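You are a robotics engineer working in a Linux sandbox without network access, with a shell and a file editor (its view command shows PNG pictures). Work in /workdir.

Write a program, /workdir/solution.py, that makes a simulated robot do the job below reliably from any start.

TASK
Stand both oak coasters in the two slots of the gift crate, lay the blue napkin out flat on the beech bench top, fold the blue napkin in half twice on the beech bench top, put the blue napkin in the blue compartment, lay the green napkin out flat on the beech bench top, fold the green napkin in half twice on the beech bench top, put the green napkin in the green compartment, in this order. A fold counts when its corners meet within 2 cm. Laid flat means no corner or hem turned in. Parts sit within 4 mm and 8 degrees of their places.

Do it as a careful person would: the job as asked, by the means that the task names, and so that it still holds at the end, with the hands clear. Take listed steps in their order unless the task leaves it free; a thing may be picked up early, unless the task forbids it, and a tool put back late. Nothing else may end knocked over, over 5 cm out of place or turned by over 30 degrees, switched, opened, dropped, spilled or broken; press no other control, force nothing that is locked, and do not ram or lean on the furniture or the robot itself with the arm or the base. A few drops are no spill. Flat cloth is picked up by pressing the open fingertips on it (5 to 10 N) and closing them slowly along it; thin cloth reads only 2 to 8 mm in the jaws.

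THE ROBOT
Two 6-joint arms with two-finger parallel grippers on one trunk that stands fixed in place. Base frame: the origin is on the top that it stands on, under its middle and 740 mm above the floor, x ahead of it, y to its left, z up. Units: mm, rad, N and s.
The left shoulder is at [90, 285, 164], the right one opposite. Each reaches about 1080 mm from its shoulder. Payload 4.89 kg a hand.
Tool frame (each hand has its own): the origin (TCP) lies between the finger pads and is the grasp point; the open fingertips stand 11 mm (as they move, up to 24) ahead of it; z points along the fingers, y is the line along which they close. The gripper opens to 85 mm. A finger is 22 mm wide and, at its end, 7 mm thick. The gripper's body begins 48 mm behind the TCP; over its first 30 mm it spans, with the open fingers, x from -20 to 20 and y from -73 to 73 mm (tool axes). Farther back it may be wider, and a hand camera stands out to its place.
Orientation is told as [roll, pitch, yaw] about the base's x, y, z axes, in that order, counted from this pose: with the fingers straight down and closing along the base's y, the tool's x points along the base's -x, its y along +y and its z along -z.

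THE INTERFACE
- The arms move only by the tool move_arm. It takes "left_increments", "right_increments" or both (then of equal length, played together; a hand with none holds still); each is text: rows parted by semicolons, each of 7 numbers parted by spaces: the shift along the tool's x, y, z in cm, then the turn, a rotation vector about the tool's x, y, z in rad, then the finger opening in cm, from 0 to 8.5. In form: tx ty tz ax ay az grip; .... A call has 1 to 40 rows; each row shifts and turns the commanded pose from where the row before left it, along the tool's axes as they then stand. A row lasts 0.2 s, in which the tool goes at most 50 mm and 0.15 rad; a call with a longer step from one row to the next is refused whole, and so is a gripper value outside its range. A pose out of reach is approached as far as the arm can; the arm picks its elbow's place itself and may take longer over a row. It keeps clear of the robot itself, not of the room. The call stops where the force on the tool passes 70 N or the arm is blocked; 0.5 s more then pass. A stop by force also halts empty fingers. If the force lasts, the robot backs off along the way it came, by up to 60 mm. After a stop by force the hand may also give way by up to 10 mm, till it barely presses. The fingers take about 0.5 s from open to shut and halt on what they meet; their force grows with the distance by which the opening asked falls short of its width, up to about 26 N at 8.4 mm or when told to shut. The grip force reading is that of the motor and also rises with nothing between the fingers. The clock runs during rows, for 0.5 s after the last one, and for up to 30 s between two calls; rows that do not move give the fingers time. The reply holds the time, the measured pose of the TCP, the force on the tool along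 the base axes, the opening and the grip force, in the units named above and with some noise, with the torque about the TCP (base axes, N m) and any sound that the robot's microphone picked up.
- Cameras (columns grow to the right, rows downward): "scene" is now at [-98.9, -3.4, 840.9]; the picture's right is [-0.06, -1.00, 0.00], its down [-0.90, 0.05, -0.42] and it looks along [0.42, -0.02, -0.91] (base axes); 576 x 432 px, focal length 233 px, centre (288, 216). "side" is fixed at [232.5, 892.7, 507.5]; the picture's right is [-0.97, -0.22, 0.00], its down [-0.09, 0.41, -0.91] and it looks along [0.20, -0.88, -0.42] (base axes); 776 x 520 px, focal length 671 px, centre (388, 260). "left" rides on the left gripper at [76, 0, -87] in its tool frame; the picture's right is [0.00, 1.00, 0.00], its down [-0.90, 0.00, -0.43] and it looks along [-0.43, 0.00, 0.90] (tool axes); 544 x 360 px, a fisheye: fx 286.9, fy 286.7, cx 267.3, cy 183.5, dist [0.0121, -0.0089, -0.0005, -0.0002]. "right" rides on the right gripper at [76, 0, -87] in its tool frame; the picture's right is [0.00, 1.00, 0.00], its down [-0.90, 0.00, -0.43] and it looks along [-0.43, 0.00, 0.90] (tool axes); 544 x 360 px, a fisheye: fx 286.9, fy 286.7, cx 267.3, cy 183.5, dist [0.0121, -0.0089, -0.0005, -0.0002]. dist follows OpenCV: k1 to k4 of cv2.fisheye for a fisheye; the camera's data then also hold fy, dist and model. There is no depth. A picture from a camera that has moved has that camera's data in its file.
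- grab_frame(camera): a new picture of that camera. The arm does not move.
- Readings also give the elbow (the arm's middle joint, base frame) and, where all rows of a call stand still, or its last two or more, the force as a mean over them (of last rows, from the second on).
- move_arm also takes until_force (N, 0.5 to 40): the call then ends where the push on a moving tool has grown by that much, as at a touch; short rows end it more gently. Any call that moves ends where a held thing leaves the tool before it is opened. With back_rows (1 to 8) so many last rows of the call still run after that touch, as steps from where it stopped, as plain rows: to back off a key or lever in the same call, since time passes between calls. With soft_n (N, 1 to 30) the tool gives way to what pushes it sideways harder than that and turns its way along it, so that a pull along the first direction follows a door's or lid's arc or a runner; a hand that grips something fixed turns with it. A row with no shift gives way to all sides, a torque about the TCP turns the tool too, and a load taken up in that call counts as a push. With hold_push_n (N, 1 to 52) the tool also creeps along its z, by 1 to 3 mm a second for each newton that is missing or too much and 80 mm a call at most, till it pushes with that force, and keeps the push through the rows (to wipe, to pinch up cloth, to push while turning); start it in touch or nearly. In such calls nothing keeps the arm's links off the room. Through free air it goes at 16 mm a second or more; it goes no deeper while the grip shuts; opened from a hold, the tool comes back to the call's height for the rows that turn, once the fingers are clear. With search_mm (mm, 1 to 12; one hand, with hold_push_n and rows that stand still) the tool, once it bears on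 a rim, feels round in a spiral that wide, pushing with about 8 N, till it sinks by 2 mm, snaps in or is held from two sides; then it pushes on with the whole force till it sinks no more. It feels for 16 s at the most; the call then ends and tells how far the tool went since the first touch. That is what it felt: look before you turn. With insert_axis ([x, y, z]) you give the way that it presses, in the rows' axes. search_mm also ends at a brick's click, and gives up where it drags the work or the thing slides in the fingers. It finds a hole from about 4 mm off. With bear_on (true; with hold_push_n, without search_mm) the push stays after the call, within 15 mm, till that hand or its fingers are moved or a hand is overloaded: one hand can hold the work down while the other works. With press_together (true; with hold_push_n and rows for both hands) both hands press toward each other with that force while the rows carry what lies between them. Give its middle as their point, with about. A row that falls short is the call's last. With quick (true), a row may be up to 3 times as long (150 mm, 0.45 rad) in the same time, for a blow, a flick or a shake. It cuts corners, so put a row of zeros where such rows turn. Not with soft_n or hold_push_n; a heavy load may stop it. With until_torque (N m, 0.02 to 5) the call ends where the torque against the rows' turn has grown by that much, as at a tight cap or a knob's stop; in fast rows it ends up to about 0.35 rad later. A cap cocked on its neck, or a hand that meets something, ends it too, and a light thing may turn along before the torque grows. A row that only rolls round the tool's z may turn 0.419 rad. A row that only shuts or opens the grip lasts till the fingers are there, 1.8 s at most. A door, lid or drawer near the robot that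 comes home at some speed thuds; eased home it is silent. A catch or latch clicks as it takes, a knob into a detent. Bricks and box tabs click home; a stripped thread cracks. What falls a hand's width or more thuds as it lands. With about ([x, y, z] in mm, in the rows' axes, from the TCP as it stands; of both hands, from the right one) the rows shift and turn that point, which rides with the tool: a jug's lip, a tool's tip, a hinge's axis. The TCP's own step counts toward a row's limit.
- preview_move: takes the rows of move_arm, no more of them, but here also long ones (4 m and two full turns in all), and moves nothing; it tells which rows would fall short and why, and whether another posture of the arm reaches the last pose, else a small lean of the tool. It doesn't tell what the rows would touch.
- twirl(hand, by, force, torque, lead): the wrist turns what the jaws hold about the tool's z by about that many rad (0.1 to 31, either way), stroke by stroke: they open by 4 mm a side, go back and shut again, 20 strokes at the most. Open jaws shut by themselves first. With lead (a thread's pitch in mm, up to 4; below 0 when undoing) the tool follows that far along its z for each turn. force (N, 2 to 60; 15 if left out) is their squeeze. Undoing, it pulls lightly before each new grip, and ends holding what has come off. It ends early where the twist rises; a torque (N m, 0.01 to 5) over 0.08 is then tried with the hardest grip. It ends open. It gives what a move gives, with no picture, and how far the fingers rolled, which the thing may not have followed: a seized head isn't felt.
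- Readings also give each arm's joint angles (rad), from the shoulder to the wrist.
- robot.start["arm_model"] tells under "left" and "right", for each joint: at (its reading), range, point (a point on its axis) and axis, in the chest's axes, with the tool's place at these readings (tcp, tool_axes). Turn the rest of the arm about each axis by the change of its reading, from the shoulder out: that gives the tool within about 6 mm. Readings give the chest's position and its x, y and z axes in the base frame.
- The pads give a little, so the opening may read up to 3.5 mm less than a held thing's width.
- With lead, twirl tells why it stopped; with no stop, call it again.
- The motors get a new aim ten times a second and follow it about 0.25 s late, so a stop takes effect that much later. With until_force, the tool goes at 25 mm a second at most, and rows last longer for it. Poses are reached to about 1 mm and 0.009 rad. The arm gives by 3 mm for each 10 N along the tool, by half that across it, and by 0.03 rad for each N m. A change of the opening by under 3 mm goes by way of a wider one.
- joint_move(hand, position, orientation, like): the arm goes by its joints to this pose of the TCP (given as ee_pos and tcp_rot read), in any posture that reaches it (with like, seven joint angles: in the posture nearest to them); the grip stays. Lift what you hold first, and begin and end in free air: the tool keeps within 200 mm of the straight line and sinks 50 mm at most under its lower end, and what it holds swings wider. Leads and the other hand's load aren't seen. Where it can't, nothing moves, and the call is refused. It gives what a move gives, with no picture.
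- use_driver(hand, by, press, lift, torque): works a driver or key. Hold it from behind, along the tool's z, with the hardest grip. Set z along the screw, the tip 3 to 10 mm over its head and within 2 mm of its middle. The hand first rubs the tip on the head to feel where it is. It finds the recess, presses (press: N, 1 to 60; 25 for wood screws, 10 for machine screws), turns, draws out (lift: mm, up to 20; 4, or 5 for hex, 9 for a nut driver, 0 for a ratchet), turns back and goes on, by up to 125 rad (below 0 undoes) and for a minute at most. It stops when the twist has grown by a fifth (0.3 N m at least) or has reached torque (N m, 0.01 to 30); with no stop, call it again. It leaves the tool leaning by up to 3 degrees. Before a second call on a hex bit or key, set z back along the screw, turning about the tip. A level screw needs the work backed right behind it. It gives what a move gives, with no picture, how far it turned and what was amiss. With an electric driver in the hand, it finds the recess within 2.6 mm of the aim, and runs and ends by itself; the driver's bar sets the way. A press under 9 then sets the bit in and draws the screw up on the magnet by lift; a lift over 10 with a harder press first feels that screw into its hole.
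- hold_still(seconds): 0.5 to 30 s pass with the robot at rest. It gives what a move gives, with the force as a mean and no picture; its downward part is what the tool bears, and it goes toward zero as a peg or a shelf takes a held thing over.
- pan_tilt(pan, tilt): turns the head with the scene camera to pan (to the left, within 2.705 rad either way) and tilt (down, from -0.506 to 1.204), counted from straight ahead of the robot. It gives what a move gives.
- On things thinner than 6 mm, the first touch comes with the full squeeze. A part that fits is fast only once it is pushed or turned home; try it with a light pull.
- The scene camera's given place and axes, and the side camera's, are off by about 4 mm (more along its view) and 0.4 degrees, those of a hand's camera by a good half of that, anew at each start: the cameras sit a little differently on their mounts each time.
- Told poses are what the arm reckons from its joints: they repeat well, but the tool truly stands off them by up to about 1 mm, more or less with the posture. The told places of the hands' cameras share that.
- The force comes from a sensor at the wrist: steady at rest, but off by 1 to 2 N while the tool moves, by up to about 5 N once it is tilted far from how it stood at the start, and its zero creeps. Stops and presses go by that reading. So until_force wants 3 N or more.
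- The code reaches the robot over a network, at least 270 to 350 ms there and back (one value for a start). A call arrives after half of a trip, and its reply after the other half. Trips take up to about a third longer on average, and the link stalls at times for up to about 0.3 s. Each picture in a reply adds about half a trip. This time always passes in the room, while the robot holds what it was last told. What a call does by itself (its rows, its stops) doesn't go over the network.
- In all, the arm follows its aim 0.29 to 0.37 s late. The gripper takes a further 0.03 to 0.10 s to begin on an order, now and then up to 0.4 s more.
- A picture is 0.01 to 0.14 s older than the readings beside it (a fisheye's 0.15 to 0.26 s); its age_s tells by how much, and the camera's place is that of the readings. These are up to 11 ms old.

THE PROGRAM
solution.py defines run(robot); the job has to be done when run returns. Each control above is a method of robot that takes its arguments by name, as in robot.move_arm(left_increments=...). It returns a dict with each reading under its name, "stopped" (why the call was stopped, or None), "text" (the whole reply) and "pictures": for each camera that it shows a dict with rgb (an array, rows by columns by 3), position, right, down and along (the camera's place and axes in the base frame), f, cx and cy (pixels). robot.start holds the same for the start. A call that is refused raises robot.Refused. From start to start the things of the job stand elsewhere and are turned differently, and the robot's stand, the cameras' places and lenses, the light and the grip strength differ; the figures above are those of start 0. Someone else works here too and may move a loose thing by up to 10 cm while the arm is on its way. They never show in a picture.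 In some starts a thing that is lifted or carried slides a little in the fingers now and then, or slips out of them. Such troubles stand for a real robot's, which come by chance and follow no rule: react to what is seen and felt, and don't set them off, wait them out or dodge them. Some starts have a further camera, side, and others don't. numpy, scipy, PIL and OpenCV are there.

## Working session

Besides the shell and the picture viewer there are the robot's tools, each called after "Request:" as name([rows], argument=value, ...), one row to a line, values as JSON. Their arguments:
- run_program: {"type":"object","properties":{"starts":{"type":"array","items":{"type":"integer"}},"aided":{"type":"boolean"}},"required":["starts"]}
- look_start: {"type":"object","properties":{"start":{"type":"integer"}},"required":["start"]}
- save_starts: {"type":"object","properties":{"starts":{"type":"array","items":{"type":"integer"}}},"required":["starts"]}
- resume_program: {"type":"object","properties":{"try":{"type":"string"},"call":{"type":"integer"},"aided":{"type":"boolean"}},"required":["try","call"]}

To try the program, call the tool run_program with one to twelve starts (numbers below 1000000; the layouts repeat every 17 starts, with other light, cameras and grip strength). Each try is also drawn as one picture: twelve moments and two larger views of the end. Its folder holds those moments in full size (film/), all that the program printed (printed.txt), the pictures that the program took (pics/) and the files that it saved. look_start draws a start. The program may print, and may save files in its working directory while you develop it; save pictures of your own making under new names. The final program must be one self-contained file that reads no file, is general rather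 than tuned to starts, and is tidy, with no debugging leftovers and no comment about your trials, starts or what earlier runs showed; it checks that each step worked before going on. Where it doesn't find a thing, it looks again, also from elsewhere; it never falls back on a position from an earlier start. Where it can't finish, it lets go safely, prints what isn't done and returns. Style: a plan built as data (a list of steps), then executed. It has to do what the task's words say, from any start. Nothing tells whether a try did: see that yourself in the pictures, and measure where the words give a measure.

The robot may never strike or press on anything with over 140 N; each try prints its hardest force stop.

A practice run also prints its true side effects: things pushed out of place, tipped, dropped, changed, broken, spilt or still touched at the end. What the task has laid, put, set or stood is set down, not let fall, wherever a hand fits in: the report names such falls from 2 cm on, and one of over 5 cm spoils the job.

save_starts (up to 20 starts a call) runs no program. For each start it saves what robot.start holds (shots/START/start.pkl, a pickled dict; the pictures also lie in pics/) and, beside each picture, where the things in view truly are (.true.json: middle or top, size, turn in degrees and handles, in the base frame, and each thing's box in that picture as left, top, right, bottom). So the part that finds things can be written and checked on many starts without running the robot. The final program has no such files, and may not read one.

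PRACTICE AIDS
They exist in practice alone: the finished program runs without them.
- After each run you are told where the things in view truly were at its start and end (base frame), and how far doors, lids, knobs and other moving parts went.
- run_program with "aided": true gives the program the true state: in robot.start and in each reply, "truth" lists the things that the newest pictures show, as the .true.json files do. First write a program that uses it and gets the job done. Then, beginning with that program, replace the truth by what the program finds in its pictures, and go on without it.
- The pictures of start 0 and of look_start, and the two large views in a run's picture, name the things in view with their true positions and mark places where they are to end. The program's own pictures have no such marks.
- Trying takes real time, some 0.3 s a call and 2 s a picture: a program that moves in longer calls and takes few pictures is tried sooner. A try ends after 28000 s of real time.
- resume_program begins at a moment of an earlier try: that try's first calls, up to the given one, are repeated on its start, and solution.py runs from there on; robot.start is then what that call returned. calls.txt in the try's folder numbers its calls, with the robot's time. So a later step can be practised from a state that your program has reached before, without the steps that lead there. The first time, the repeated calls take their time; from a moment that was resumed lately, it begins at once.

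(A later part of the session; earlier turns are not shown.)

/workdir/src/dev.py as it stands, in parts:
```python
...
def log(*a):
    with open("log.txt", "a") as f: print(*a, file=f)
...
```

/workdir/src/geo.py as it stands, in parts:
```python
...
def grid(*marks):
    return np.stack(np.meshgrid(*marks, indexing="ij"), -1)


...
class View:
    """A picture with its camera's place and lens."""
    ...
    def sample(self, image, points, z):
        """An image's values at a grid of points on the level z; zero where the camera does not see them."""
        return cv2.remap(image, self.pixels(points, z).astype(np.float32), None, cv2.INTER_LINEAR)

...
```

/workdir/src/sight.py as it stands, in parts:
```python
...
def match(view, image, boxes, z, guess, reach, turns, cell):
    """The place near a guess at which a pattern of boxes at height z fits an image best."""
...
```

```bash
cd /workdir; grep -n "OVERSHOOT\|FOLD_DEPTH" src_old/napkin_060.py src_old/napkin_059.py | cut -c1-170; cat > tools/signed.py <<'E'
import re,sys,glob,json,numpy as np
for run in sys.argv[1:]:
    print("run",run)
    for d in sorted(glob.glob(f"runs/{run}_start*")):
        rows=[]
        for line in open(d+"/log.txt"):
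            m=re.match(r"T (\w+)( \d+)? (\[\[.*\]\]) gap (\d+) open ([\d.]+) ([\d.]+)",line)
            if not m: continue
            tag=m[1]; c=np.array(json.loads(m[3]),float)
            if tag in("released","swept","regripped","aloft","stowed"):
                dx=c[:2,0].mean()-c[2:,0].mean(); dy=(c[:2,1].mean()-c[2:,1].mean())
                if tag=="released":
                    if rows: print(d[-3:]," ".join(rows)); rows=[]
                    sg=np.sign(c[:,1].mean())
                if tag=="aloft": rows.append("o%.1f"%min(float(m[5]),float(m[6])))
                else: rows.append("%s %+3.0f %+3.0f g%2d"%(tag[:3],dx,dy*sg,int(m[4])))
        if rows: print(d[-3:]," ".join(rows))
E
python3 tools/signed.py 059 060 061; diff <(sed -n '/def stow/,/def is_stowed/p' src_old/napkin_060.py) /dev/null; sed -n '/def carry/,/def set_down/p' src_old/napkin_060.py
```

```text
src_old/napkin_060.py:7:OVERSHOOT = 12.0  # how far that end is carried past the other one; its crease draws it back
src_old/napkin_060.py:8:FOLD_DEPTH = 43.0  # how much of a twice folded napkin is pinched to carry it
src_old/napkin_060.py:309:        tail, rim = SIDE / 2 + 2 - FOLD_DEPTH, COMPARTMENT + LANDING
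src_old/napkin_060.py:589:        self.moves.turn_over(self.end_grips(near, END_DEPTH), self.end_grips(far, OVERSHOOT - END_DEPTH, 5.5), self.is_all_held)
src_old/napkin_060.py:590:        grips = self.end_grips(far, OVERSHOOT - 88)
src_old/napkin_060.py:625:        inward, opening, yaw = left_of(unit(right - left)), FOLD_DEPTH + 10, -OUTWARD[hand] * np.pi / 2
src_old/napkin_060.py:626:        grip = Grip((left + right) / 2 + (FOLD_DEPTH - opening / 2) * inward, inward, bearing(inward) + yaw)
src_old/napkin_059.py:7:OVERSHOOT = 10.0  # how far that end is carried past the other one; its crease draws it back
src_old/napkin_059.py:8:FOLD_DEPTHS = [43.0, 55.0, 67.0]  # how much of a twice folded napkin is pinched to carry it, at each attempt
src_old/napkin_059.py:595:        self.moves.turn_over(self.end_grips(near, END_DEPTH), self.end_grips(far, OVERSHOOT - END_DEPTH, 5.5), self.is_all_held)
src_old/napkin_059.py:596:        grips = self.end_grips(far, OVERSHOOT - 88)
src_old/napkin_059.py:636:        for depth in FOLD_DEPTHS:
src_old/napkin_059.py:640:            if self.arms.opening(hand) < LOOSE_GRIP + 1.5 or depth == FOLD_DEPTHS[-1]:
run 059
144 rel -34  +2 g52
145 rel -44  -0 g49 reg  -5  -2 g12 sto  -7  -2 g14
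146 rel -32  -6 g48
146 rel -48  +4 g54 reg -16  -2 g25 reg -19  -3 g28 sto -52  +3 g70
146 rel -36  +8 g46
147 rel -36  -1 g49 reg  +2  -8 g16 reg  -1  -4 g15 reg  -3  -4 g16 sto -26  -2 g36
147 rel -46  -6 g52 reg  -2 -12 g21 sto  -7 -10 g24
148 rel -42  -2 g52 reg  -4  -2 g10 sto -10  -1 g16
149 rel -46  +8 g53
150 rel -46  +2 g52 reg  -4  -4 g11 sto +30  -0 g133
150 rel -20 -12 g36
151 rel -22  +9 g34
151 rel -40  -5 g58
152 rel -26  +4 g41 reg -14  +4 g29 sto +21  +4 g36
153 rel -46  +4 g52 reg -20  -4 g40 reg -22  -4 g45 reg -23  -3 g46 sto -24  -4 g27
153 rel -29 -11 g51 reg  -0 -10 g15 sto -10  -8 g19
154 rel -45  +5 g55 reg -13  +0 g21 sto -20 +17 g33
154 rel -30  +8 g46
run 060
158 rel -45  -0 g53 swe -14  +1 g22 swe +12  +2 g17 reg +10  +2 g16 sto  +8  -0 g12
158 rel -19  -4 g42 swe  +0  -2 g11 swe  +3  -2 g14 reg  +3  -2 g14 sto  -4  +0 g18
159 rel -28  -2 g35 swe +15  -2 g19 swe +17  -2 g20 reg +12  -2 g18 sto  +3  -0 g13
159 rel -44  +4 g54 swe  -0  -4 g21 swe  +6  +0 g11 reg  +5  +0 g11 sto  -2  +0 g 9
160 rel -34  +2 g41 swe  +6  -1 g15 swe +14  -1 g16 reg +12  -0 g14 sto +10  -1 g12
161 rel -25  -6 g49 swe  +4  -6 g12 swe  -1  -4 g12 reg  +0  -4 g12 sto  -2  -9 g18
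161 rel -36 -12 g46 swe +19 -12 g29 swe +19 -11 g26
162 rel -36  +2 g45 swe +10  +0 g19 swe +12  +2 g19 reg +12  +0 g18 sto  +6  -2 g16
163 rel -42  +1 g51 swe -10  -1 g28 swe  +0  +1 g16 reg  +2  +1 g15 sto  -6  +2 g19
163 rel -29  +4 g33 swe  -8 +12 g20 swe  -3 +10 g14
164 rel -34  +4 g47 swe +15 +12 g21 swe +16 +12 g20
165 rel -39  +6 g49 swe -35  +6 g44 swe  +2  +9 g20
166 rel -42  +8 g46 swe  +3  +4 g13 swe  +4  +5 g12 reg  +4  +4 g12 sto -12 +11 g29
166 rel -22  +2 g36 swe +12  +6 g19 swe +10  +7 g19 reg +10  +9 g19 sto -12 +18 g27
167 rel -37  +6 g44 swe +12  +3 g15 swe +10  +6 g14 reg  +8  +5 g14 sto  +6  +4 g18
167 rel -42  +2 g47 swe  -2  -2 g17 swe  +2  +2 g16 reg  +4  +1 g14 sto -13  +8 g23
run 061
168 rel -18 -10 g24 swe +24 -10 g31 swe +26 -10 g30 reg +18 -10 g29 o3.7 sto  +4  -6 g24
170 rel -34  -2 g49 swe  -5  -4 g14 swe  +0  -4 g11 reg  +0  -4 g10 o4.5 sto  -6  -0 g13
170 rel -44  -7 g53 swe +35  -7 g41 swe +42  -4 g47 reg +34  -4 g40 o9.4 sto +38  -8 g60
171 rel -12  -4 g23 swe +12  -5 g21 swe +12  -4 g19 reg +10  -4 g18 reg  +6  +1 g14 o2.4 sto  -8  +8 g20
171 rel -38 +14 g49 swe +10 +14 g24 swe  +8 +16 g25 reg  +7 +14 g23 o3.5 sto  +4 +14 g25
172 rel -36  +3 g46 swe +22 -34 g50 swe +30 -34 g54
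173 rel -27  -1 g39 swe  +6  -4 g17 swe +16  -4 g23 reg +18  -2 g23 reg +17  -2 g23 o2.8 sto  -4  -8 g34
174 rel -30 +10 g51 swe -18 +14 g39 swe -19 +17 g43 reg -20 +16 g43 reg -28 +18 g52 o2.9 sto -30 +20 g62
175 rel -42 +12 g59 swe  -2  +8 g19 swe  -0 +10 g20 reg  +0 +10 g20 reg  -4 +10 g22 o2.7 sto  -9 +10 g23
176 rel -36  +7 g42 swe -18  +8 g29 swe -10 +10 g20 reg -10  +8 g19 reg -11 +10 g19 o2.7 sto -22 +18 g32
176 rel -43  +6 g49 swe  +9  +4 g13 swe  +8  +6 g12
177 rel -18  +1 g31 swe +12  +2 g22 swe +12  +2 g22 reg +12  +1 g22 o4.0 sto  -1  +3 g19
178 rel -34  -6 g55 swe  +5  +2 g18 swe +11  +7 g20 reg  +5  +7 g15 o3.7 sto  +4  +2 g19
178 rel -32  +1 g44 swe  +4  +2 g13 swe +12  +8 g16 reg +11  +7 g15 o8.1 sto  -4 +51 g167
179 rel -35  -1 g45 swe +10  -4 g17 swe  +8  -4 g14 reg  +8  -6 g14 o3.5 sto  -2  +0 g12
179 rel -50  +8 g56 swe  -9  +4 g18 swe  -8  +6 g16 reg  -9  +4 g18 o3.5 sto -17  +1 g27
1,15d0
<     def stow(self):
<         """Takes the folded napkin by the middle of its last fold and lays it into its compartment."""
<         hand, home = self.side, self.bench.compartment(self.colour)
<         _, _, left, right = facing(self.take_in_hand().quad(), heading(0))
<         inward, opening, yaw = left_of(unit(right - left)), FOLD_DEPTH + 10, -OUTWARD[hand] * np.pi / 2
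<         grip = Grip((left + right) / 2 + (FOLD_DEPTH - opening / 2) * inward, inward, bearing(inward) + yaw)
<         self.arms.route({OTHER[hand]: parked(OTHER[hand])})
<         self.pinch({hand: grip}, opening=opening, press=9.0, clear=25.0, slide=1.0, drop=2.6, shut=FIRM_GRIP)
<         self.folds = 2
<         tell(self.arms, "regripped")  #dev
<         start = grip._replace(point=grip.point + inward * (opening - FIRM_GRIP) / 2)
<         self.moves.carry(hand, start, Grip(home.at([-LANDING, 0]), heading(home.yaw), home.yaw + yaw))
<         tell(self.arms, "stowed")  #dev
< 
<     def is_stowed(self):
    def carry(self, hand, start, end):
        """Lifts a folded napkin by the edge that is pinched and draws it down over the far rim of its compartment."""
        def at(grip, back, height):
            return {hand: fingers_at(grip, grip.inward * back, height, FIRM_GRIP)}

        tail, rim = SIDE / 2 + 2 - FOLD_DEPTH, COMPARTMENT + LANDING
        self.arms.move(at(start, 0, 3), at(start, 0, 8), at(start, 1, 15), at(start, 3, 25), step=6)
        self.arms.move(at(start, 25, 80), at(start, 45, 135), step=12)
        self.arms.route(at(start, 55, 225), at(end, rim + 54, 225), at(end, rim + 54, tail + 76), step=30)
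        tell(self.arms, "hanging")  #dev
        path = [(rim + 50, RIM_TOP + tail - 5), (rim - 30, RIM_TOP + 0.62 * tail), (42, 48), (12, 22), (0, FLOOR_TOP + 7)]
        self.arms.move(*[at(end, *point) for point in path], step=12)
        tell(self.arms, "landed")  #dev
        self.unpinch({hand: end}, COMPARTMENT - LANDING - 17, slide=1.0, level=FLOOR_TOP + 2)

    def set_down(self):
```

```bash
cd /workdir; cat > tools/qstat.py <<'E'
import re,sys,glob,json,numpy as np
def nums(s): return np.array([float(x) for x in s.split()])
rows=[]
for run in sys.argv[1:]:
    for d in sorted(glob.glob(f"runs/{run}_start*")):
        try: lines=open(d+"/log.txt").read().splitlines()
        except: continue
        last=None; cur=None
        for line in lines:
            m=re.match(r"T (\w+)( \d+)? (\[\[.*\]\]) gap (\d+)",line)
            if m:
                last=(m[1],int(m[4]),np.array(json.loads(m[3]),float))
                if m[1]=="stowed" and cur: cur["end"]=int(m[4])
                if m[1]=="flat": cur=None
            m=re.match(r"seen area ([\d.]+) quad (\[\[.*?\]\]) sides",line)
            if m: area=float(m[1]); quad=np.array(json.loads(m[2]))
            m=re.match(r"halved\? \[(.*?)\] \[(.*?)\] \[(.*?)\]",line)
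            if m: h=(nums(m[1]),nums(m[2]),nums(m[3]))
            m=re.match(r"quartered\? \[(.*?)\] \[(.*?)\]",line)
            if m and last and last[0] in("swept","released","smoothed") and (cur is None or cur["key"]!=line):
                cur=dict(key=line,name=d[5:8]+"_"+d.split("start")[1],ex=nums(m[1]),de=nums(m[2]),gap=last[1],end=None,area=area,h=h); rows.append(cur)
rows.sort(key=lambda r:np.abs(r["ex"]).max())
for r in rows: print(r["name"],"max %4.1f"%np.abs(r["ex"]).max(),r["ex"].round().astype(int),"dent %4.1f"%r["de"].max(),"area %.2f"%r["area"],"| h %4.1f %4.1f %4.1f"%(r["h"][0].max(),r["h"][1][1],r["h"][2].max()),"| gap",r["gap"],"end",r["end"])
E
python3 tools/qstat.py 058 059 060 061; sed -n '/def contents/,/def overhang/p;/def overhang/,/^$/p' src/bench.py; sed -n '/class Outline/,/^def /p' src/sight.py
```

```text
060_163 max  0.5 [0 0 0 0] dent  3.8 area 0.25 | h  8.5  2.0  7.6 | gap 16 end 19
061_179 max  0.5 [0 0 0 0] dent  3.3 area 0.25 | h  1.1  2.0  9.7 | gap 16 end 27
060_158 max  2.1 [-1 -2  0  0] dent  2.3 area 0.25 | h  4.9  1.4  6.5 | gap 14 end 18
061_179 max  2.2 [ 2  2 -1  0] dent  3.3 area 0.25 | h  5.4  0.1  5.1 | gap 14 end 12
060_167 max  2.8 [-2 -2  3  1] dent 12.8 area 0.25 | h  4.1  1.9  5.4 | gap 16 end 23
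061_171 max  2.8 [ 3 -1 -1  0] dent  5.5 area 0.25 | h  4.4  1.2  5.3 | gap 19 end 20
061_170 max  3.3 [-2  2  3  0] dent  4.3 area 0.25 | h  2.1  1.5  3.3 | gap 11 end 13
060_159 max  3.4 [1 1 3 0] dent  3.7 area 0.25 | h  5.7  3.2  6.0 | gap 11 end 9
060_166 max  4.2 [ 2 -1  4  4] dent 12.6 area 0.26 | h  2.3  2.8  7.9 | gap 12 end 29
060_161 max  5.1 [5 1 1 1] dent  3.8 area 0.26 | h  0.4  3.8  4.6 | gap 12 end 18
061_178 max  6.2 [ 6  4  4 -2] dent 11.3 area 0.26 | h  4.6  0.5  3.9 | gap 16 end 167
060_158 max  7.4 [7 2 5 1] dent  4.9 area 0.26 | h  4.4  2.0  3.9 | gap 17 end 12
061_178 max  7.6 [ 3  3  8 -1] dent 11.1 area 0.26 | h  8.0  2.0  5.9 | gap 20 end 19
060_167 max  7.8 [-2  1  8  3] dent 12.9 area 0.26 | h  5.5  1.0  6.4 | gap 14 end 18
060_160 max  8.1 [0 8 2 3] dent  8.8 area 0.26 | h  1.8  1.9  4.7 | gap 16 end 12
060_159 max  8.6 [9 2 6 1] dent  6.6 area 0.26 | h  3.1  1.9  4.7 | gap 20 end 13
061_176 max  8.7 [-3  1  9  4] dent  9.5 area 0.26 | h  2.4  1.2  4.7 | gap 12 end None
061_176 max  8.8 [0 0 9 0] dent  7.4 area 0.26 | h  1.4  2.2  4.6 | gap 20 end 32
060_166 max  9.0 [0 9 6 6] dent  9.4 area 0.27 | h  4.0  2.7  6.1 | gap 19 end 27
061_168 max  9.1 [-1  1 -3  9] dent  6.6 area 0.25 | h  7.6 -1.0  9.6 | gap 30 end 24
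061_175 max  9.2 [-3  8  9 -6] dent 11.5 area 0.25 | h 12.4  1.9  4.8 | gap 20 end 23
060_163 max  9.9 [ 1 10 -1 -4] dent 15.5 area 0.25 | h  5.0  2.8  8.8 | gap 14 end None
061_170 max 10.0 [ -1 -10   2   9] dent 10.3 area 0.25 | h  4.1  1.9  7.9 | gap 47 end 60
061_171 max 10.6 [-1  3 11 -2] dent 16.3 area 0.26 | h  3.9  1.8  9.5 | gap 25 end 25
060_162 max 10.7 [ 4 11  4  6] dent  9.6 area 0.27 | h  1.5  3.2  3.5 | gap 19 end 16
061_177 max 11.2 [ 2  3 -2 11] dent  5.3 area 0.26 | h  1.7  2.0  6.5 | gap 22 end 19
061_174 max 11.5 [ 0 -1 12 -3] dent  8.9 area 0.25 | h  7.0  1.2  7.2 | gap 43 end 62
060_161 max 13.1 [ 4  5  2 13] dent  4.5 area 0.27 | h  4.9  4.9  9.2 | gap 26 end None
061_173 max 13.4 [ 3  6  1 13] dent  4.7 area 0.27 | h  3.8  1.6  3.7 | gap 23 end 34
060_165 max 14.1 [ 1  4 14 -2] dent 10.6 area 0.26 | h  8.7  0.1  6.9 | gap 20 end None
060_164 max 15.0 [ 2  0  9 15] dent 13.7 area 0.27 | h  3.2  1.3  4.9 | gap 20 end None
061_172 max 17.0 [ 6 11 17 12] dent 16.7 area 0.29 | h  6.4  2.8  5.3 | gap 54 end None
    def contents(self, colour):
        """An outline for cloth that darkens a compartment's floor in the last look at the crate; None if it is bare."""
        if np.median(self.floor_brightness(colour) - self.bare_floors[colour]) > -0.1:
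            return None
        corners = self.compartment(colour).at(np.array([[1, 1], [-1, 1], [-1, -1], [1, -1]]) * SIDE / 4)
        return Outline(np.vstack([np.linspace(a, b, 60) for a, b in sides(corners)]))

    def overhang(self, colour):
    def overhang(self, colour):
        """The area of cloth that lies on and just beyond a compartment's rim in the last look at the crate."""
        points = grid(*[np.arange(-130.0, 131.0, 2.0)] * 2)
        cloth = self.crate_view.sample(colour_mask(self.crate_view, colour), self.compartment(colour).at(points), RIM_TOP)
        return 4 * int(cloth[np.abs(points).max(-1) > COMPARTMENT + 5].sum())

class Outline:
    """The edge of a cloth on the bench, counter-clockwise in steps of 2 mm."""

    def __init__(self, points):
        if cross(points, np.roll(points, -1, 0)).sum() < 0:
            points = points[::-1]
        for _ in range(2):
            points = (np.roll(points, 1, 0) + points + np.roll(points, -1, 0)) / 3
        ring = np.vstack([points, points[:1]])
        way = np.r_[0, np.cumsum(np.linalg.norm(np.diff(ring, axis=0), axis=1))]
        marks = np.arange(0, way[-1], 2.0)
        self.points = np.stack([np.interp(marks, way, ring[:, k]) for k in range(2)], 1)
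        self.polygon = self.points.astype(np.float32)
        moments = cv2.moments(self.polygon)
        self.area = moments["m00"]
        self.middle = np.array([moments["m10"], moments["m01"]]) / max(self.area, 1e-9)

    def stretch(self, first, last):
        count = len(self.points)
        return self.points[(first + np.arange((last - first) % count + 1)) % count]

    def depth(self, point):
        """How far a point lies inside (negative: outside)."""
        return cv2.pointPolygonTest(self.polygon, (float(point[0]), float(point[1])), True)

    def box(self):
        """The corners, counter-clockwise, of the smallest rectangle round it."""
        corners = cv2.boxPoints(cv2.minAreaRect(self.polygon)).astype(float)
        return corners if cross(corners[1] - corners[0], corners[2] - corners[1]) > 0 else corners[::-1]

    def quad(self):
        """The corners, counter-clockwise, where lines through its four sides meet."""
        corners = self.box()
        for _ in range(2):
            lines = []
            for a, b in sides(corners):
                along, off = (self.points - a) @ (b - a) / length(b - a) ** 2, cross(unit(b - a), self.points - a)
                side = (along > 0.14) & (along < 0.86) & (off < 35)
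                if side.sum() < 8:
                    return self.box()
                lines.append(fit_line(self.points[side])[:2])
            corners = np.array([meeting(*lines[k - 1], *lines[k]) for k in range(4)])
        return corners

    def tips(self):
        """The corners of its quad, each moved to where the edges beside it truly run."""
        corners, found = self.quad(), []
        for before, corner, after in zip(np.roll(corners, 1, 0), corners, np.roll(corners, -1, 0)):
            ways = np.array([unit(before - corner), unit(after - corner)])
            local = ((self.points - corner) @ np.linalg.pinv(ways)).T
            beside = [off[(along > 8) & (along < 32) & (np.abs(off) < 13)] for off, along in (local, local[::-1])]
            found.append(corner + [np.median(offs) if len(offs) else 0.0 for offs in beside] @ ways)
        return np.array(found)

    def dents(self, corners):
        """For each side of a quad, how far the cloth falls short of it at the worst, its corners included."""
        return np.array([max(-self.depth(point) for point in np.linspace(a, b, 15)) for a, b in sides(corners)])

    def corners(self):
        p = self.points
        back, on = np.roll(p, 9, 0) - p, np.roll(p, -9, 0) - p
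        angles = np.arctan2(cross(on, back), (on * back).sum(1)) % (2 * np.pi)
        sharpest = angles <= ndimage.minimum_filter1d(angles, 17, mode="wrap")
        found = []
        for i in np.nonzero(sharpest & (angles < np.radians(145)))[0]:
            a, u, rough_a = fit_line(self.stretch(i - 16, i - 3)[::-1])
            b, v, rough_b = fit_line(self.stretch(i + 3, i + 16))
            if abs(cross(u, v)) > 0.2:
                meet = meeting(a, u, b, v)
                blunt = np.linalg.norm(self.stretch(i - 4, i + 4) - meet, axis=1).min()
                skew = abs(np.degrees(np.arccos(u @ v)) - 88)
                doubt = skew / 12 + (max(blunt - 2, 0) + 2 * (rough_a + rough_b)) / 2.5
                found.append(Corner(i, meet if blunt < 6 else p[i], unit(u + v), doubt))
        return found

    def hems(self):
        """Stretches from corner to corner that may be a whole hem, each with the doubt that it is one."""
        corners, found = self.corners(), []
        for a in corners:
            for b in corners:
                span = length(b.tip - a.tip)
                if SIDE - 55 < span < SIDE + 13:
                    bow = np.abs(cross(unit(b.tip - a.tip), self.stretch(a.index, b.index) - a.tip)).max()
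                    better, worse = sorted([a.doubt, b.doubt])
                    found.append((better + min(worse, 6) / 2 + bow / 8 + max(SIDE - 5 - span, 0) / 15, a.tip, b.tip))
        return found


def patches(view, mask, colour, z):
```

```bash
cd /workdir; ls runs/061_start176/pics | tail -12; ls runs/061_start176/snaps | head -50 | tr '\n' ' '; cat src/bench.py; sed -n 1,75p src/sight.py; grep -n "COMPARTMENT\b\|RIM_TOP\|FLOOR_TOP" src/geo.py src/sight.py src/motion.py | head
```

```text
374_left.json
374_left.png
385_left.json
385_left.png
392_right.json
392_right.png
408_left.json
408_left.png
410_left.json
410_left.png
412_left.json
412_left.png
001_searchcrate_scene.json 001_searchcrate_scene.png 002_lookatcrate_left.json 002_lookatcrate_left.png 003_lookatcrate_left.json 003_lookatcrate_left.png 004_lookatcrate_left.json 004_lookatcrate_left.png 005_lookfor_left.json 005_lookfor_left.png 006_lookfor_left.json 006_lookfor_left.png 007_lookatcrate_left.json 007_lookatcrate_left.png 008_lookatcrate_left.json 008_lookatcrate_left.png 009_lookatcrate_left.json 009_lookatcrate_left.png 010_lookfor_left.json 010_lookfor_left.png 011_lookfor_left.json 011_lookfor_left.png 012_lookatcrate_left.json 012_lookatcrate_left.png 013_lookatcrate_left.json 013_lookatcrate_left.png 014_lookatcrate_left.json 014_lookatcrate_left.png 015_notebackgrounds_left.json 015_notebackgrounds_left.png 016_notebackgrounds_right.json 016_notebackgrounds_right.png 017_lookat_right.json 017_lookat_right.png 018_scan_left.json 018_scan_left.png 019_scan_left.json 019_scan_left.png 020_scan_left.json 020_scan_left.png 021_scan_left.json 021_scan_left.png 022_scan_left.json 022_scan_left.png 023_scan_left.json 023_scan_left.png 024_lookat_left.json 024_lookat_left.png 025_lookat_left.json 025_lookat_left.png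 from motion import *  #src
from sight import *  #src
# ---------------------------------------------------------------- the bench

FLOOR_POINTS = grid(*[np.linspace(-60, 60, 41)] * 2)


def hang_pose(holder, yaw=0.0):
    """Where a hand holds a napkin up for the other one."""
    return Pose([345.0, 160.0 * OUTWARD[holder], 540.0], turned(yaw), 0)


def lookout(taker):
    """From where a hand looks at the napkin that the other one holds up."""
    yaw = halfway(taker).yaw(taker)
    return Pose([*(hang_pose(OTHER[taker]).pos[:2] - 175 * heading(yaw)), 315], turned(yaw, -1.15), OPEN)


class Bench:
    """What the cameras have told of the bench and the crate."""

    def __init__(self, arms):
        self.arms = arms
        self.camera_error = np.zeros(3)  # of the left hand's camera, in its tool's axes
        self.camera_checked = False
        self.gains = {}  # of each hand's camera, against its colour cast
        self.crate = self.crate_view = None
        self.obstacles = []  # low things that the fingers keep off, each a place and half its size
        self.bare_floors = {}
        self.backdrops = {}

    def look(self, camera):
        view = View(self.arms.robot.grab_frame(camera=camera)["pictures"][camera])  #final
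        view = snap(self.arms, camera)  #dev
        if camera == "left":
            view.pos -= self.arms.aim["left"].axes @ self.camera_error
        if camera in HANDS and self.gains.get(camera) is None and view.axes[2, 2] < -0.85:
            self.gains[camera] = white_balance(view)
            log("gains", camera, None if self.gains[camera] is None else self.gains[camera].round(2).tolist())  #dev
        if self.gains.get(camera) is not None:
            view.rgb = np.where(view.rgb.max(-1, keepdims=True) < 252, view.rgb * self.gains[camera], view.rgb)
        return view

    def search_crate(self):
        """The crate's rough place, as the head's camera sees it, or else the left hand's from high up."""
        for camera, pan in (("scene", None), ("scene", 0.0), ("left", None), ("scene", 0.5), ("scene", -0.5)):
            aside = {hand: parked(hand).but(grip=self.arms.aim[hand].grip) for hand in HANDS}
            if camera == "left":
                self.arms.route(aside, {"left": Pose([480, -30, 380], turned(), aside["left"].grip)})
            if pan is not None:
                self.arms.route(aside)
                self.arms.robot.pan_tilt(pan=pan, tilt=1.15)
            crate = spot_crate(self.look(camera), Place([400, 0], 0), 400, degrees_within(180, 6))
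            log("spot", crate.middle, crate.yaw, crate.score)  #dev
            if crate.score > 1.0:
                return crate
        raise Trouble("the crate is not to be seen")

    def look_at_crate(self, turn=0.0):
        """Finds the crate's exact place from above, with the left hand."""
        self.crate = self.crate or self.search_crate()
        for _ in range(4):
            guess, yaw = self.crate, self.crate.yaw + turn
            above = Pose([*(guess.middle + 15 * heading(yaw)), 208], turned(yaw), self.arms.aim["left"].grip)
            aside = parked("right").but(by=[0, min(guess.middle[1], 0), 0])
            self.arms.route({"left": above, "right": aside})
            self.crate_view = self.look("left")
            rough = spot_crate(self.crate_view, guess, 130, degrees_within(30, 5))
            self.crate = measure_crate(self.crate_view, rough) if rough.score > 0.9 else self.search_crate()
            log("crate", self.crate.middle, "%.1f deg, scores %.2f %.2f" % (np.degrees(self.crate.yaw), rough.score, self.crate.score), "true", truth(self.arms, "plywood gift crate"))  #dev
            if rough.score > 0.9 and length(self.crate.middle - guess.middle) < 20:
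                return self.crate
        raise Trouble("the crate could not be measured")

    def check_camera(self):
        """Finds how far the left hand's camera is off: its error turns with the hand, the crate does not."""
        from_behind, from_before = self.look_at_crate(-np.pi), self.look_at_crate()
        error = (from_before.middle - from_behind.middle) / 2
        log("camera error", error)  #dev
        if length(error) < 12:
            self.camera_error = self.arms.aim["left"].axes.T @ np.r_[error, 0]
            self.camera_checked = True

    def note_backgrounds(self):
        """Takes the pictures against which a napkin shows up later: in its compartment and hanging in the air."""
        self.look_at_crate()
        self.bare_floors = {colour: self.floor_brightness(colour) for colour in COMPARTMENT_Y}
        for taker in HANDS:
            self.arms.route({OTHER[taker]: hang_pose(OTHER[taker]).but(grip=OPEN), taker: halfway(taker)},
                            {taker: lookout(taker)})
            self.backdrops[taker] = self.look(taker)
            self.arms.route({taker: halfway(taker)})
        self.arms.route({hand: parked(hand) for hand in HANDS})

    def crate_colour(self, xs, ys):
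        """The colour of a part of the crate's top in the last look at it."""
        colours = self.crate_view.sample(log_colours(self.crate_view), self.crate.at(grid(xs, ys)), RIM_TOP)
        return np.median(colours, axis=(0, 1))

    def compartment(self, colour):
        return Place(self.crate.at([0, COMPARTMENT_Y[colour]]), self.crate.yaw)

    def floor_brightness(self, colour):
        points = self.compartment(colour).at(FLOOR_POINTS)
        return self.crate_view.sample(log_colours(self.crate_view)[..., 0], points, FLOOR_TOP + 4)

    def contents(self, colour):
        """An outline for cloth that darkens a compartment's floor in the last look at the crate; None if it is bare."""
        if np.median(self.floor_brightness(colour) - self.bare_floors[colour]) > -0.1:
            return None
        corners = self.compartment(colour).at(np.array([[1, 1], [-1, 1], [-1, -1], [1, -1]]) * SIDE / 4)
        return Outline(np.vstack([np.linspace(a, b, 60) for a, b in sides(corners)]))

    def overhang(self, colour):
        """The area of cloth that lies on and just beyond a compartment's rim in the last look at the crate."""
        points = grid(*[np.arange(-130.0, 131.0, 2.0)] * 2)
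        cloth = self.crate_view.sample(colour_mask(self.crate_view, colour), self.compartment(colour).at(points), RIM_TOP)
        return 4 * int(cloth[np.abs(points).max(-1) > COMPARTMENT + 5].sum())

    def has_room(self, hand, point, yaw, opening):
        """Whether an upright hand reaches down to a point, clear of the crate's walls and of the coasters."""
        frame = Place(point, yaw)
        fingers = frame.at(grid([-13, 13], np.linspace(-1, 1, 5) * (opening / 2 + 9)))
        body = frame.at([(-100, 0), (-76, -25), (-76, 25), (-50, 0), *grid([-20, 20], [-73, -36, 0, 36, 73]).reshape(-1, 2)])
        within = any(np.abs(self.compartment(colour).local(fingers)).max() < COMPARTMENT - 5 for colour in COMPARTMENT_Y)
        return (length(point - ARM_BASE[hand]) > 262 and 70 < point[0] < 660 and length(point) > 108
                and OUTWARD[hand] * point[1] > -25 - 0.8 * point[0] and abs(yaw - mid_yaw(hand, point)) < 2.9
                and (within or self.crate.clearance(fingers, CRATE) > 4)
                and self.crate.clearance(body, (52, 30)) > 0
                and all(place.clearance(fingers, half) > 0 for place, half in self.obstacles))
from geo import *  #src
# ---------------------------------------------------------------- seeing cloth

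WOOD_TINT = np.array([0.22, 0.0, -0.34])


def white_balance(view):
    """Gains for red, green and blue that give the wood in a picture its usual colour."""
    logs = np.log(view.rgb.reshape(-1, 3) + 4.0)
    tints = logs - logs[:, 1:2]
    wood = (tints[:, 0] > 0.02) & (tints[:, 2] < -0.08) & (logs[:, 1] > np.percentile(logs[:, 1], 40)) & (logs.max(1) < np.log(254))
    return np.exp(WOOD_TINT - np.median(tints[wood], axis=0)) if wood.mean() > 0.05 else None


def log_colours(view):
    """Brightness, redness and blueness as logarithms, counted from those of the bench."""
    r, g, b = cv2.split(np.log(cv2.GaussianBlur(view.rgb.astype(np.float32), (0, 0), 0.6) + 4))
    colours = np.dstack([g, r - g, b - g])
    wood = colours[(r - b > 0.35) & (r - b < 1.0) & (r - g > 0.1) & (r - g < 0.36) & (g > np.percentile(g, 40))]
    return colours - np.median(wood if len(wood) > 500 else colours.reshape(-1, 3), axis=0)


def colour_mask(view, colour, zoom=1):
    """Where a picture, enlarged by zoom, shows blue or green."""
    smooth = cv2.GaussianBlur(view.rgb.astype(np.float32), (0, 0), 0.7)
    r, g, b = cv2.split(cv2.resize(smooth, None, fx=zoom, fy=zoom, interpolation=cv2.INTER_LINEAR))
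    if colour == "blue":
        mask = (b > 1.1 * r + 4) & (b > 1.03 * g + 2)
    else:
        mask = (g > r + 2) & (g > 1.12 * b + 3)
    return cv2.morphologyEx(mask.astype(np.uint8), cv2.MORPH_OPEN, np.ones((3, 3), np.uint8))


def contours_of(mask):
    contours, _ = cv2.findContours(mask, cv2.RETR_EXTERNAL, cv2.CHAIN_APPROX_NONE)
    return [contour for contour in contours if len(contour) > 40]


# A convex corner of an outline; doubt is near 0 for a crisp right angle.
Corner = namedtuple("Corner", "index tip inward doubt")


class Outline:
    """The edge of a cloth on the bench, counter-clockwise in steps of 2 mm."""

    def __init__(self, points):
        if cross(points, np.roll(points, -1, 0)).sum() < 0:
            points = points[::-1]
        for _ in range(2):
            points = (np.roll(points, 1, 0) + points + np.roll(points, -1, 0)) / 3
        ring = np.vstack([points, points[:1]])
        way = np.r_[0, np.cumsum(np.linalg.norm(np.diff(ring, axis=0), axis=1))]
        marks = np.arange(0, way[-1], 2.0)
        self.points = np.stack([np.interp(marks, way, ring[:, k]) for k in range(2)], 1)
        self.polygon = self.points.astype(np.float32)
        moments = cv2.moments(self.polygon)
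        self.area = moments["m00"]
        self.middle = np.array([moments["m10"], moments["m01"]]) / max(self.area, 1e-9)

    def stretch(self, first, last):
        count = len(self.points)
        return self.points[(first + np.arange((last - first) % count + 1)) % count]

    def depth(self, point):
        """How far a point lies inside (negative: outside)."""
        return cv2.pointPolygonTest(self.polygon, (float(point[0]), float(point[1])), True)

    def box(self):
        """The corners, counter-clockwise, of the smallest rectangle round it."""
        corners = cv2.boxPoints(cv2.minAreaRect(self.polygon)).astype(float)
        return corners if cross(corners[1] - corners[0], corners[2] - corners[1]) > 0 else corners[::-1]

    def quad(self):
        """The corners, counter-clockwise, where lines through its four sides meet."""
        corners = self.box()
src/geo.py:16:COMPARTMENT = 84.0  # half its side
src/geo.py:19:RIM_TOP, FLOOR_TOP = 36.0, 6.0
src/sight.py:228:    return match(view, floors, FLOOR_PATTERN, (RIM_TOP + FLOOR_TOP) / 2, guess, reach, turns, 5.0)
src/sight.py:234:    rough = match(view, brightness, BLOCK_PATTERN, RIM_TOP, guess, (25, 11), degrees_within(9, 1.5), 1.5)
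src/sight.py:235:    return match(view, brightness, BLOCK_PATTERN, RIM_TOP, rough, 3, degrees_within(1.2, 0.4), 0.5)
```

```bash
cd /workdir; cat src/dev.py src/devrun.py; cat tools/build.py; cat runs/061_start176/calls.txt | sed -n '255,275p' | cut -c1-120
```

```text
# ---- development helpers (not part of the final program)
import os, time, json, inspect, traceback
from PIL import Image
np.set_printoptions(precision=1, suppress=True, linewidth=250)
NS, CALLS, COLOUR, VAR = [0], [0], ["blue napkin"], {}
def log(*a):
    with open("log.txt", "a") as f: print(*a, file=f)
def things(reply, name): return [t for t in reply.get("truth") or [] if t["name"] == name]
def truth(arms, name):
    return [(np.array(t["own_corners"]).astype(int).tolist(), t["lies_open"], t["top_z"]) if "own_corners" in t else (t["centre"], t.get("yaw"), t.get("tilt")) for t in things(LAST[0] or arms.reply, name)]
LAST = [None]
def say(arms, tag, name, hands=("left", "right")):
    r = arms.reply
    s = " ".join("%s %s o%.1f f%s" % (h[0].upper(), np.round(r[h + "_ee_pos"]).astype(int).tolist(), r[h + "_opening"], np.round(r[h + "_wrist_force"]).astype(int).tolist()) for h in hands)
    log(tag, "t", r["t"], s, "TRUE", str(truth(arms, name)).replace(" ", ""))
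def snap(arms, cam):
    q = arms.robot.grab_frame(camera=cam)
    NS[0] += 1
    os.makedirs("snaps", exist_ok=True)
    base = "snaps/%03d_%s_%s" % (NS[0], inspect.stack()[2].function.replace("_", ""), cam)
    p = q["pictures"][cam]
    Image.fromarray(p["rgb"]).save(base + ".png")
    d = {k: (v.tolist() if hasattr(v, "tolist") else v) for k, v in p.items() if k != "rgb"}
    d["truth"] = q.get("truth"); d["t"] = arms.reply["t"]; d["call"] = CALLS[0]; d["colour"] = COLOUR[0]
    json.dump(d, open(base + ".json", "w"))
    return View(p)
def start_no(): return int(os.getcwd().split("start")[-1].split("_")[0])
class Counting:
    def __init__(self, robot): self._r = robot
    def __getattr__(self, k):
        f = getattr(self._r, k)
        if k not in ("move_arm", "grab_frame", "pan_tilt", "hold_still"): return f
        def g(**kw):
            CALLS[0] += 1
            LAST[0] = f(**kw)
            return LAST[0]
        return g
def shot(arms, tag, cams=("left", "right")):
    for cam in cams:
        q = arms.robot.grab_frame(camera=cam); NS[0] += 1
        base = "snaps/%03d_%s_%s" % (NS[0], tag.replace(" ", ""), cam); p = q["pictures"][cam]
        os.makedirs("snaps", exist_ok=True); Image.fromarray(p["rgb"]).save(base + ".png")
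        d = {k: (v.tolist() if hasattr(v, "tolist") else v) for k, v in p.items() if k != "rgb"}
        d["truth"] = q.get("truth"); d["t"] = arms.reply["t"]; d["call"] = CALLS[0]; d["colour"] = COLOUR[0]
        json.dump(d, open(base + ".json", "w"))
ORDER = [[0, 1, 2, 3]]
def tell(arms, tag, cams=()):
    if VAR.get("shots"): shot(arms, tag, cams)
    t = things(LAST[0] or {}, COLOUR[0])
    c = np.array(t[0]["own_corners"], float)[ORDER[0]] if t else np.zeros((4, 3))
    log("T", tag, str(c.round().astype(int).tolist()).replace(" ", ""), "gap %.0f" % max(length(p - q) for p in c for q in c), "open %.1f %.1f" % (arms.opening("left"), arms.opening("right")))
def order_corners(nap):
    t = things(LAST[0] or {}, COLOUR[0])
    if not t: return
    c = np.array(t[0]["own_corners"], float); m = c.mean(0); s = {"left": 1, "right": -1}[nap.open_hand()]
    ORDER[0] = sorted(range(4), key=lambda i: (c[i, 0] > m[0], s * c[i, 1] > s * m[1]))
    log("open hand", nap.open_hand(), COLOUR[0])
def dev_start(arms, bench, plan): return 0
plain_run = run
def run(robot):
    global PATIENCE
    aided = bool(robot.start.get("truth"))
    if aided: PATIENCE = 840
    VAR.update(regrip=aided and start_no() % 6 == 0)
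    try: plain_run(Counting(robot))
    except Exception: log("CRASH", traceback.format_exc()[-900:]); print("crash")
import sys,re
# build.py [final] [devrun file]: concatenates src into solution.py
final='final' in sys.argv
extra=[a for a in sys.argv[1:] if a.endswith('.py')]
def source(p): return open('/workdir/exp/common.py').read()+open(extra[0]).read() if p=='devrun' and extra else open('/workdir/src/%s.py'%p).read()
parts=['geo']+([] if final else ['dev'])+['motion','sight','bench','coasters','napkin','plan']
out=[]
for p in parts+([] if final else ['devrun']):
    lines=[]
    for l in source(p).rstrip('\n').split('\n'):
        if l.endswith('#src') or l.endswith('#dev' if final else '#final'): continue
        lines.append(re.sub(r'\s+#final$','',l))
    out.append('\n'.join(lines))
open('/workdir/solution.py','w').write('\n\n\n'.join(out)+'\n')
compile(open('/workdir/solution.py').read(),'solution.py','exec')
print('built',sum(o.count('\n')+3 for o in out),'lines')
255 624.0 s move_arm
256 629.5 s move_arm
257 634.9 s move_arm
258 636.5 s move_arm
259 636.9 s grab_frame
260 639.2 s move_arm
261 639.6 s grab_frame
262 642.0 s move_arm
263 642.3 s grab_frame
264 644.7 s move_arm
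265 645.1 s grab_frame
266 647.4 s move_arm
267 647.8 s grab_frame
268 650.2 s move_arm
269 650.7 s grab_frame
270 653.5 s move_arm
271 655.7 s move_arm
272 658.1 s move_arm
273 661.7 s move_arm
274 664.5 s move_arm
275 666.1 s move_arm
```

```bash
cd /workdir; sed -n '/^class View/,/^def /p' src/geo.py src/motion.py | head -60; sed -n '/^def patches/,/^def /p' src/sight.py; cat > tools/stowed.py <<'E'
import sys,glob,json,re,numpy as np,cv2
sys.path.insert(0,'/workdir')
from PIL import Image
import solution as S
def load(base):
    d=json.load(open(base+".json")); d["rgb"]=np.array(Image.open(base+".png").convert("RGB"))
    return d,S.View({k:(np.array(v) if isinstance(v,list) and k!="truth" else v) for k,v in d.items()})
def cases(runs):
    for run in runs:
        for d in sorted(glob.glob(f"/workdir/runs/{run}_start*")):
            seen=set()
            for f in sorted(glob.glob(d+"/snaps/*lookatcrate_left.json")):
                j=json.load(open(f))
                for t in j.get("truth") or []:
                    if t["name"] in("blue napkin","green napkin"):
                        c=np.array(t["own_corners"]); col=t["name"].split()[0]
                        comp=[u for u in j["truth"] if u["name"]==col+" compartment"]
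                        crate=[u for u in j["truth"] if u["name"]=="plywood gift crate"][0]["centre"]
                        mid=np.array(crate[:2])+[0,108 if col=="green" else -108]
                        key=(col,tuple(c.round(-1).ravel()))
                        if np.abs(np.array(t["centre"][:2])-mid).max()<45 and key not in seen:
                            seen.add(key); yield d[-12:].replace("_start","_"),f[:-5],col,mid,c
if __name__=="__main__":
    tiles=[]
    for name,base,col,mid,c in cases(sys.argv[1:]):
        d,v=load(base)
        pts=mid+S.grid(np.arange(95,-95,-1.0),np.arange(95,-95,-1.0))
        im=np.clip(v.sample(v.rgb.astype(np.float32),pts,12.0),0,255).astype(np.uint8)
        im=np.ascontiguousarray(im)
        g=max(np.linalg.norm(p-q) for p in c for q in c)
        for p in c: cv2.circle(im,(int(95-(p[1]-mid[1])),int(95-(p[0]-mid[0]))),1,(255,0,0),-1)
        cv2.putText(im,"%s g%d"%(name[-3:],g),(2,186),0,0.45,(255,255,255),1)
        tiles.append((g,im))
    tiles=[t for g,t in sorted(tiles,key=lambda x:x[0])]
    while len(tiles)%7: tiles.append(np.zeros_like(tiles[0]))
    Image.fromarray(np.vstack([np.hstack(tiles[i:i+7]) for i in range(0,len(tiles),7)])).save("/workdir/view/a.png")
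E
python3 tools/stowed.py 060 061
```

```text
class View:
    """A picture with its camera's place and lens."""

    def __init__(self, picture):
        self.rgb = np.ascontiguousarray(picture["rgb"])
        self.pos = np.array(picture["position"], float)
        u, _, vt = np.linalg.svd(np.array([picture["right"], picture["down"], picture["along"]], float))
        self.axes = u @ vt
        self.f = np.array([picture["f"], picture.get("fy", picture["f"])], float)
        self.c = np.array([picture["cx"], picture["cy"]], float)
        self.dist = np.array(picture["dist"], float) if picture.get("model") == "fisheye" else None

    def bend(self, theta):
        t2, k = theta * theta, self.dist
        return theta * (1 + t2 * (k[0] + t2 * (k[1] + t2 * (k[2] + t2 * k[3]))))

    def project(self, points):
        q = (np.asarray(points, float) - self.pos) @ self.axes.T
        if self.dist is None:
            xy = q[..., :2] / np.maximum(q[..., 2:], 1e-3)
        else:
            r = np.maximum(np.linalg.norm(q[..., :2], axis=-1, keepdims=True), 1e-9)
            xy = q[..., :2] / r * self.bend(np.minimum(np.arctan2(r, q[..., 2:]), 1.5))
        return xy * self.f + self.c

    def rays(self, pixels):
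        xy = (np.asarray(pixels, float) - self.c) / self.f
        if self.dist is None:
            d = np.concatenate([xy, np.ones_like(xy[..., :1])], -1)
        else:
            r = np.maximum(np.linalg.norm(xy, axis=-1, keepdims=True), 1e-9)
            theta = r.copy()
            for _ in range(6):
                theta += r - self.bend(theta)
            d = np.concatenate([xy / r * np.sin(theta), np.cos(theta)], -1)
        d = d @ self.axes
        return d / np.linalg.norm(d, axis=-1, keepdims=True)

    def on_level(self, pixels, z):
        """The points of the level z that these pixels show."""
        d = self.rays(pixels)
        return (self.pos + d * ((z - self.pos[2]) / np.minimum(d[..., 2:], -1e-3)))[..., :2]

    def pixels(self, points, z):
        return self.project(np.concatenate([points, np.full_like(points[..., :1], z)], -1))

    def sample(self, image, points, z):
        """An image's values at a grid of points on the level z; zero where the camera does not see them."""
        return cv2.remap(image, self.pixels(points, z).astype(np.float32), None, cv2.INTER_LINEAR)

    def blank(self, image, place, half, levels, zoom=1):
        """Clears the part of an image, enlarged by zoom, that shows a box."""
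        points = place.at(grid(*[np.linspace(-h, h, 9) for h in half]).reshape(-1, 2))
        pixels = np.concatenate([self.pixels(points, z) for z in levels])
        cv2.fillConvexPoly(image, cv2.convexHull(np.round(pixels * zoom).astype(np.int32)), 0)
from geo import *  #src
# ---------------------------------------------------------------- moving the arms

HANDS = ("left", "right")
OUTWARD = {"left": 1.0, "right": -1.0}
def patches(view, mask, colour, z):
    """Outlines of the parts of a colour mask, at twice the picture's size, that lie at height z; teal is not blue."""
    blueness, found = log_colours(view)[..., 2], []
    for contour in contours_of(mask):
        filled = cv2.drawContours(np.zeros_like(mask), [contour], 0, 1, -1)[::2, ::2] > 0
        points = view.on_level((contour[:, 0] - 0.5) / 2, z)
        if filled.any() and np.abs(points).max() < 1200 and (colour != "blue" or np.median(blueness[filled]) > 0.41):
            found.append(Outline(points))
    return [outline for outline in found if outline.area > 2500]


def silhouette(view, backdrop, colour):
```

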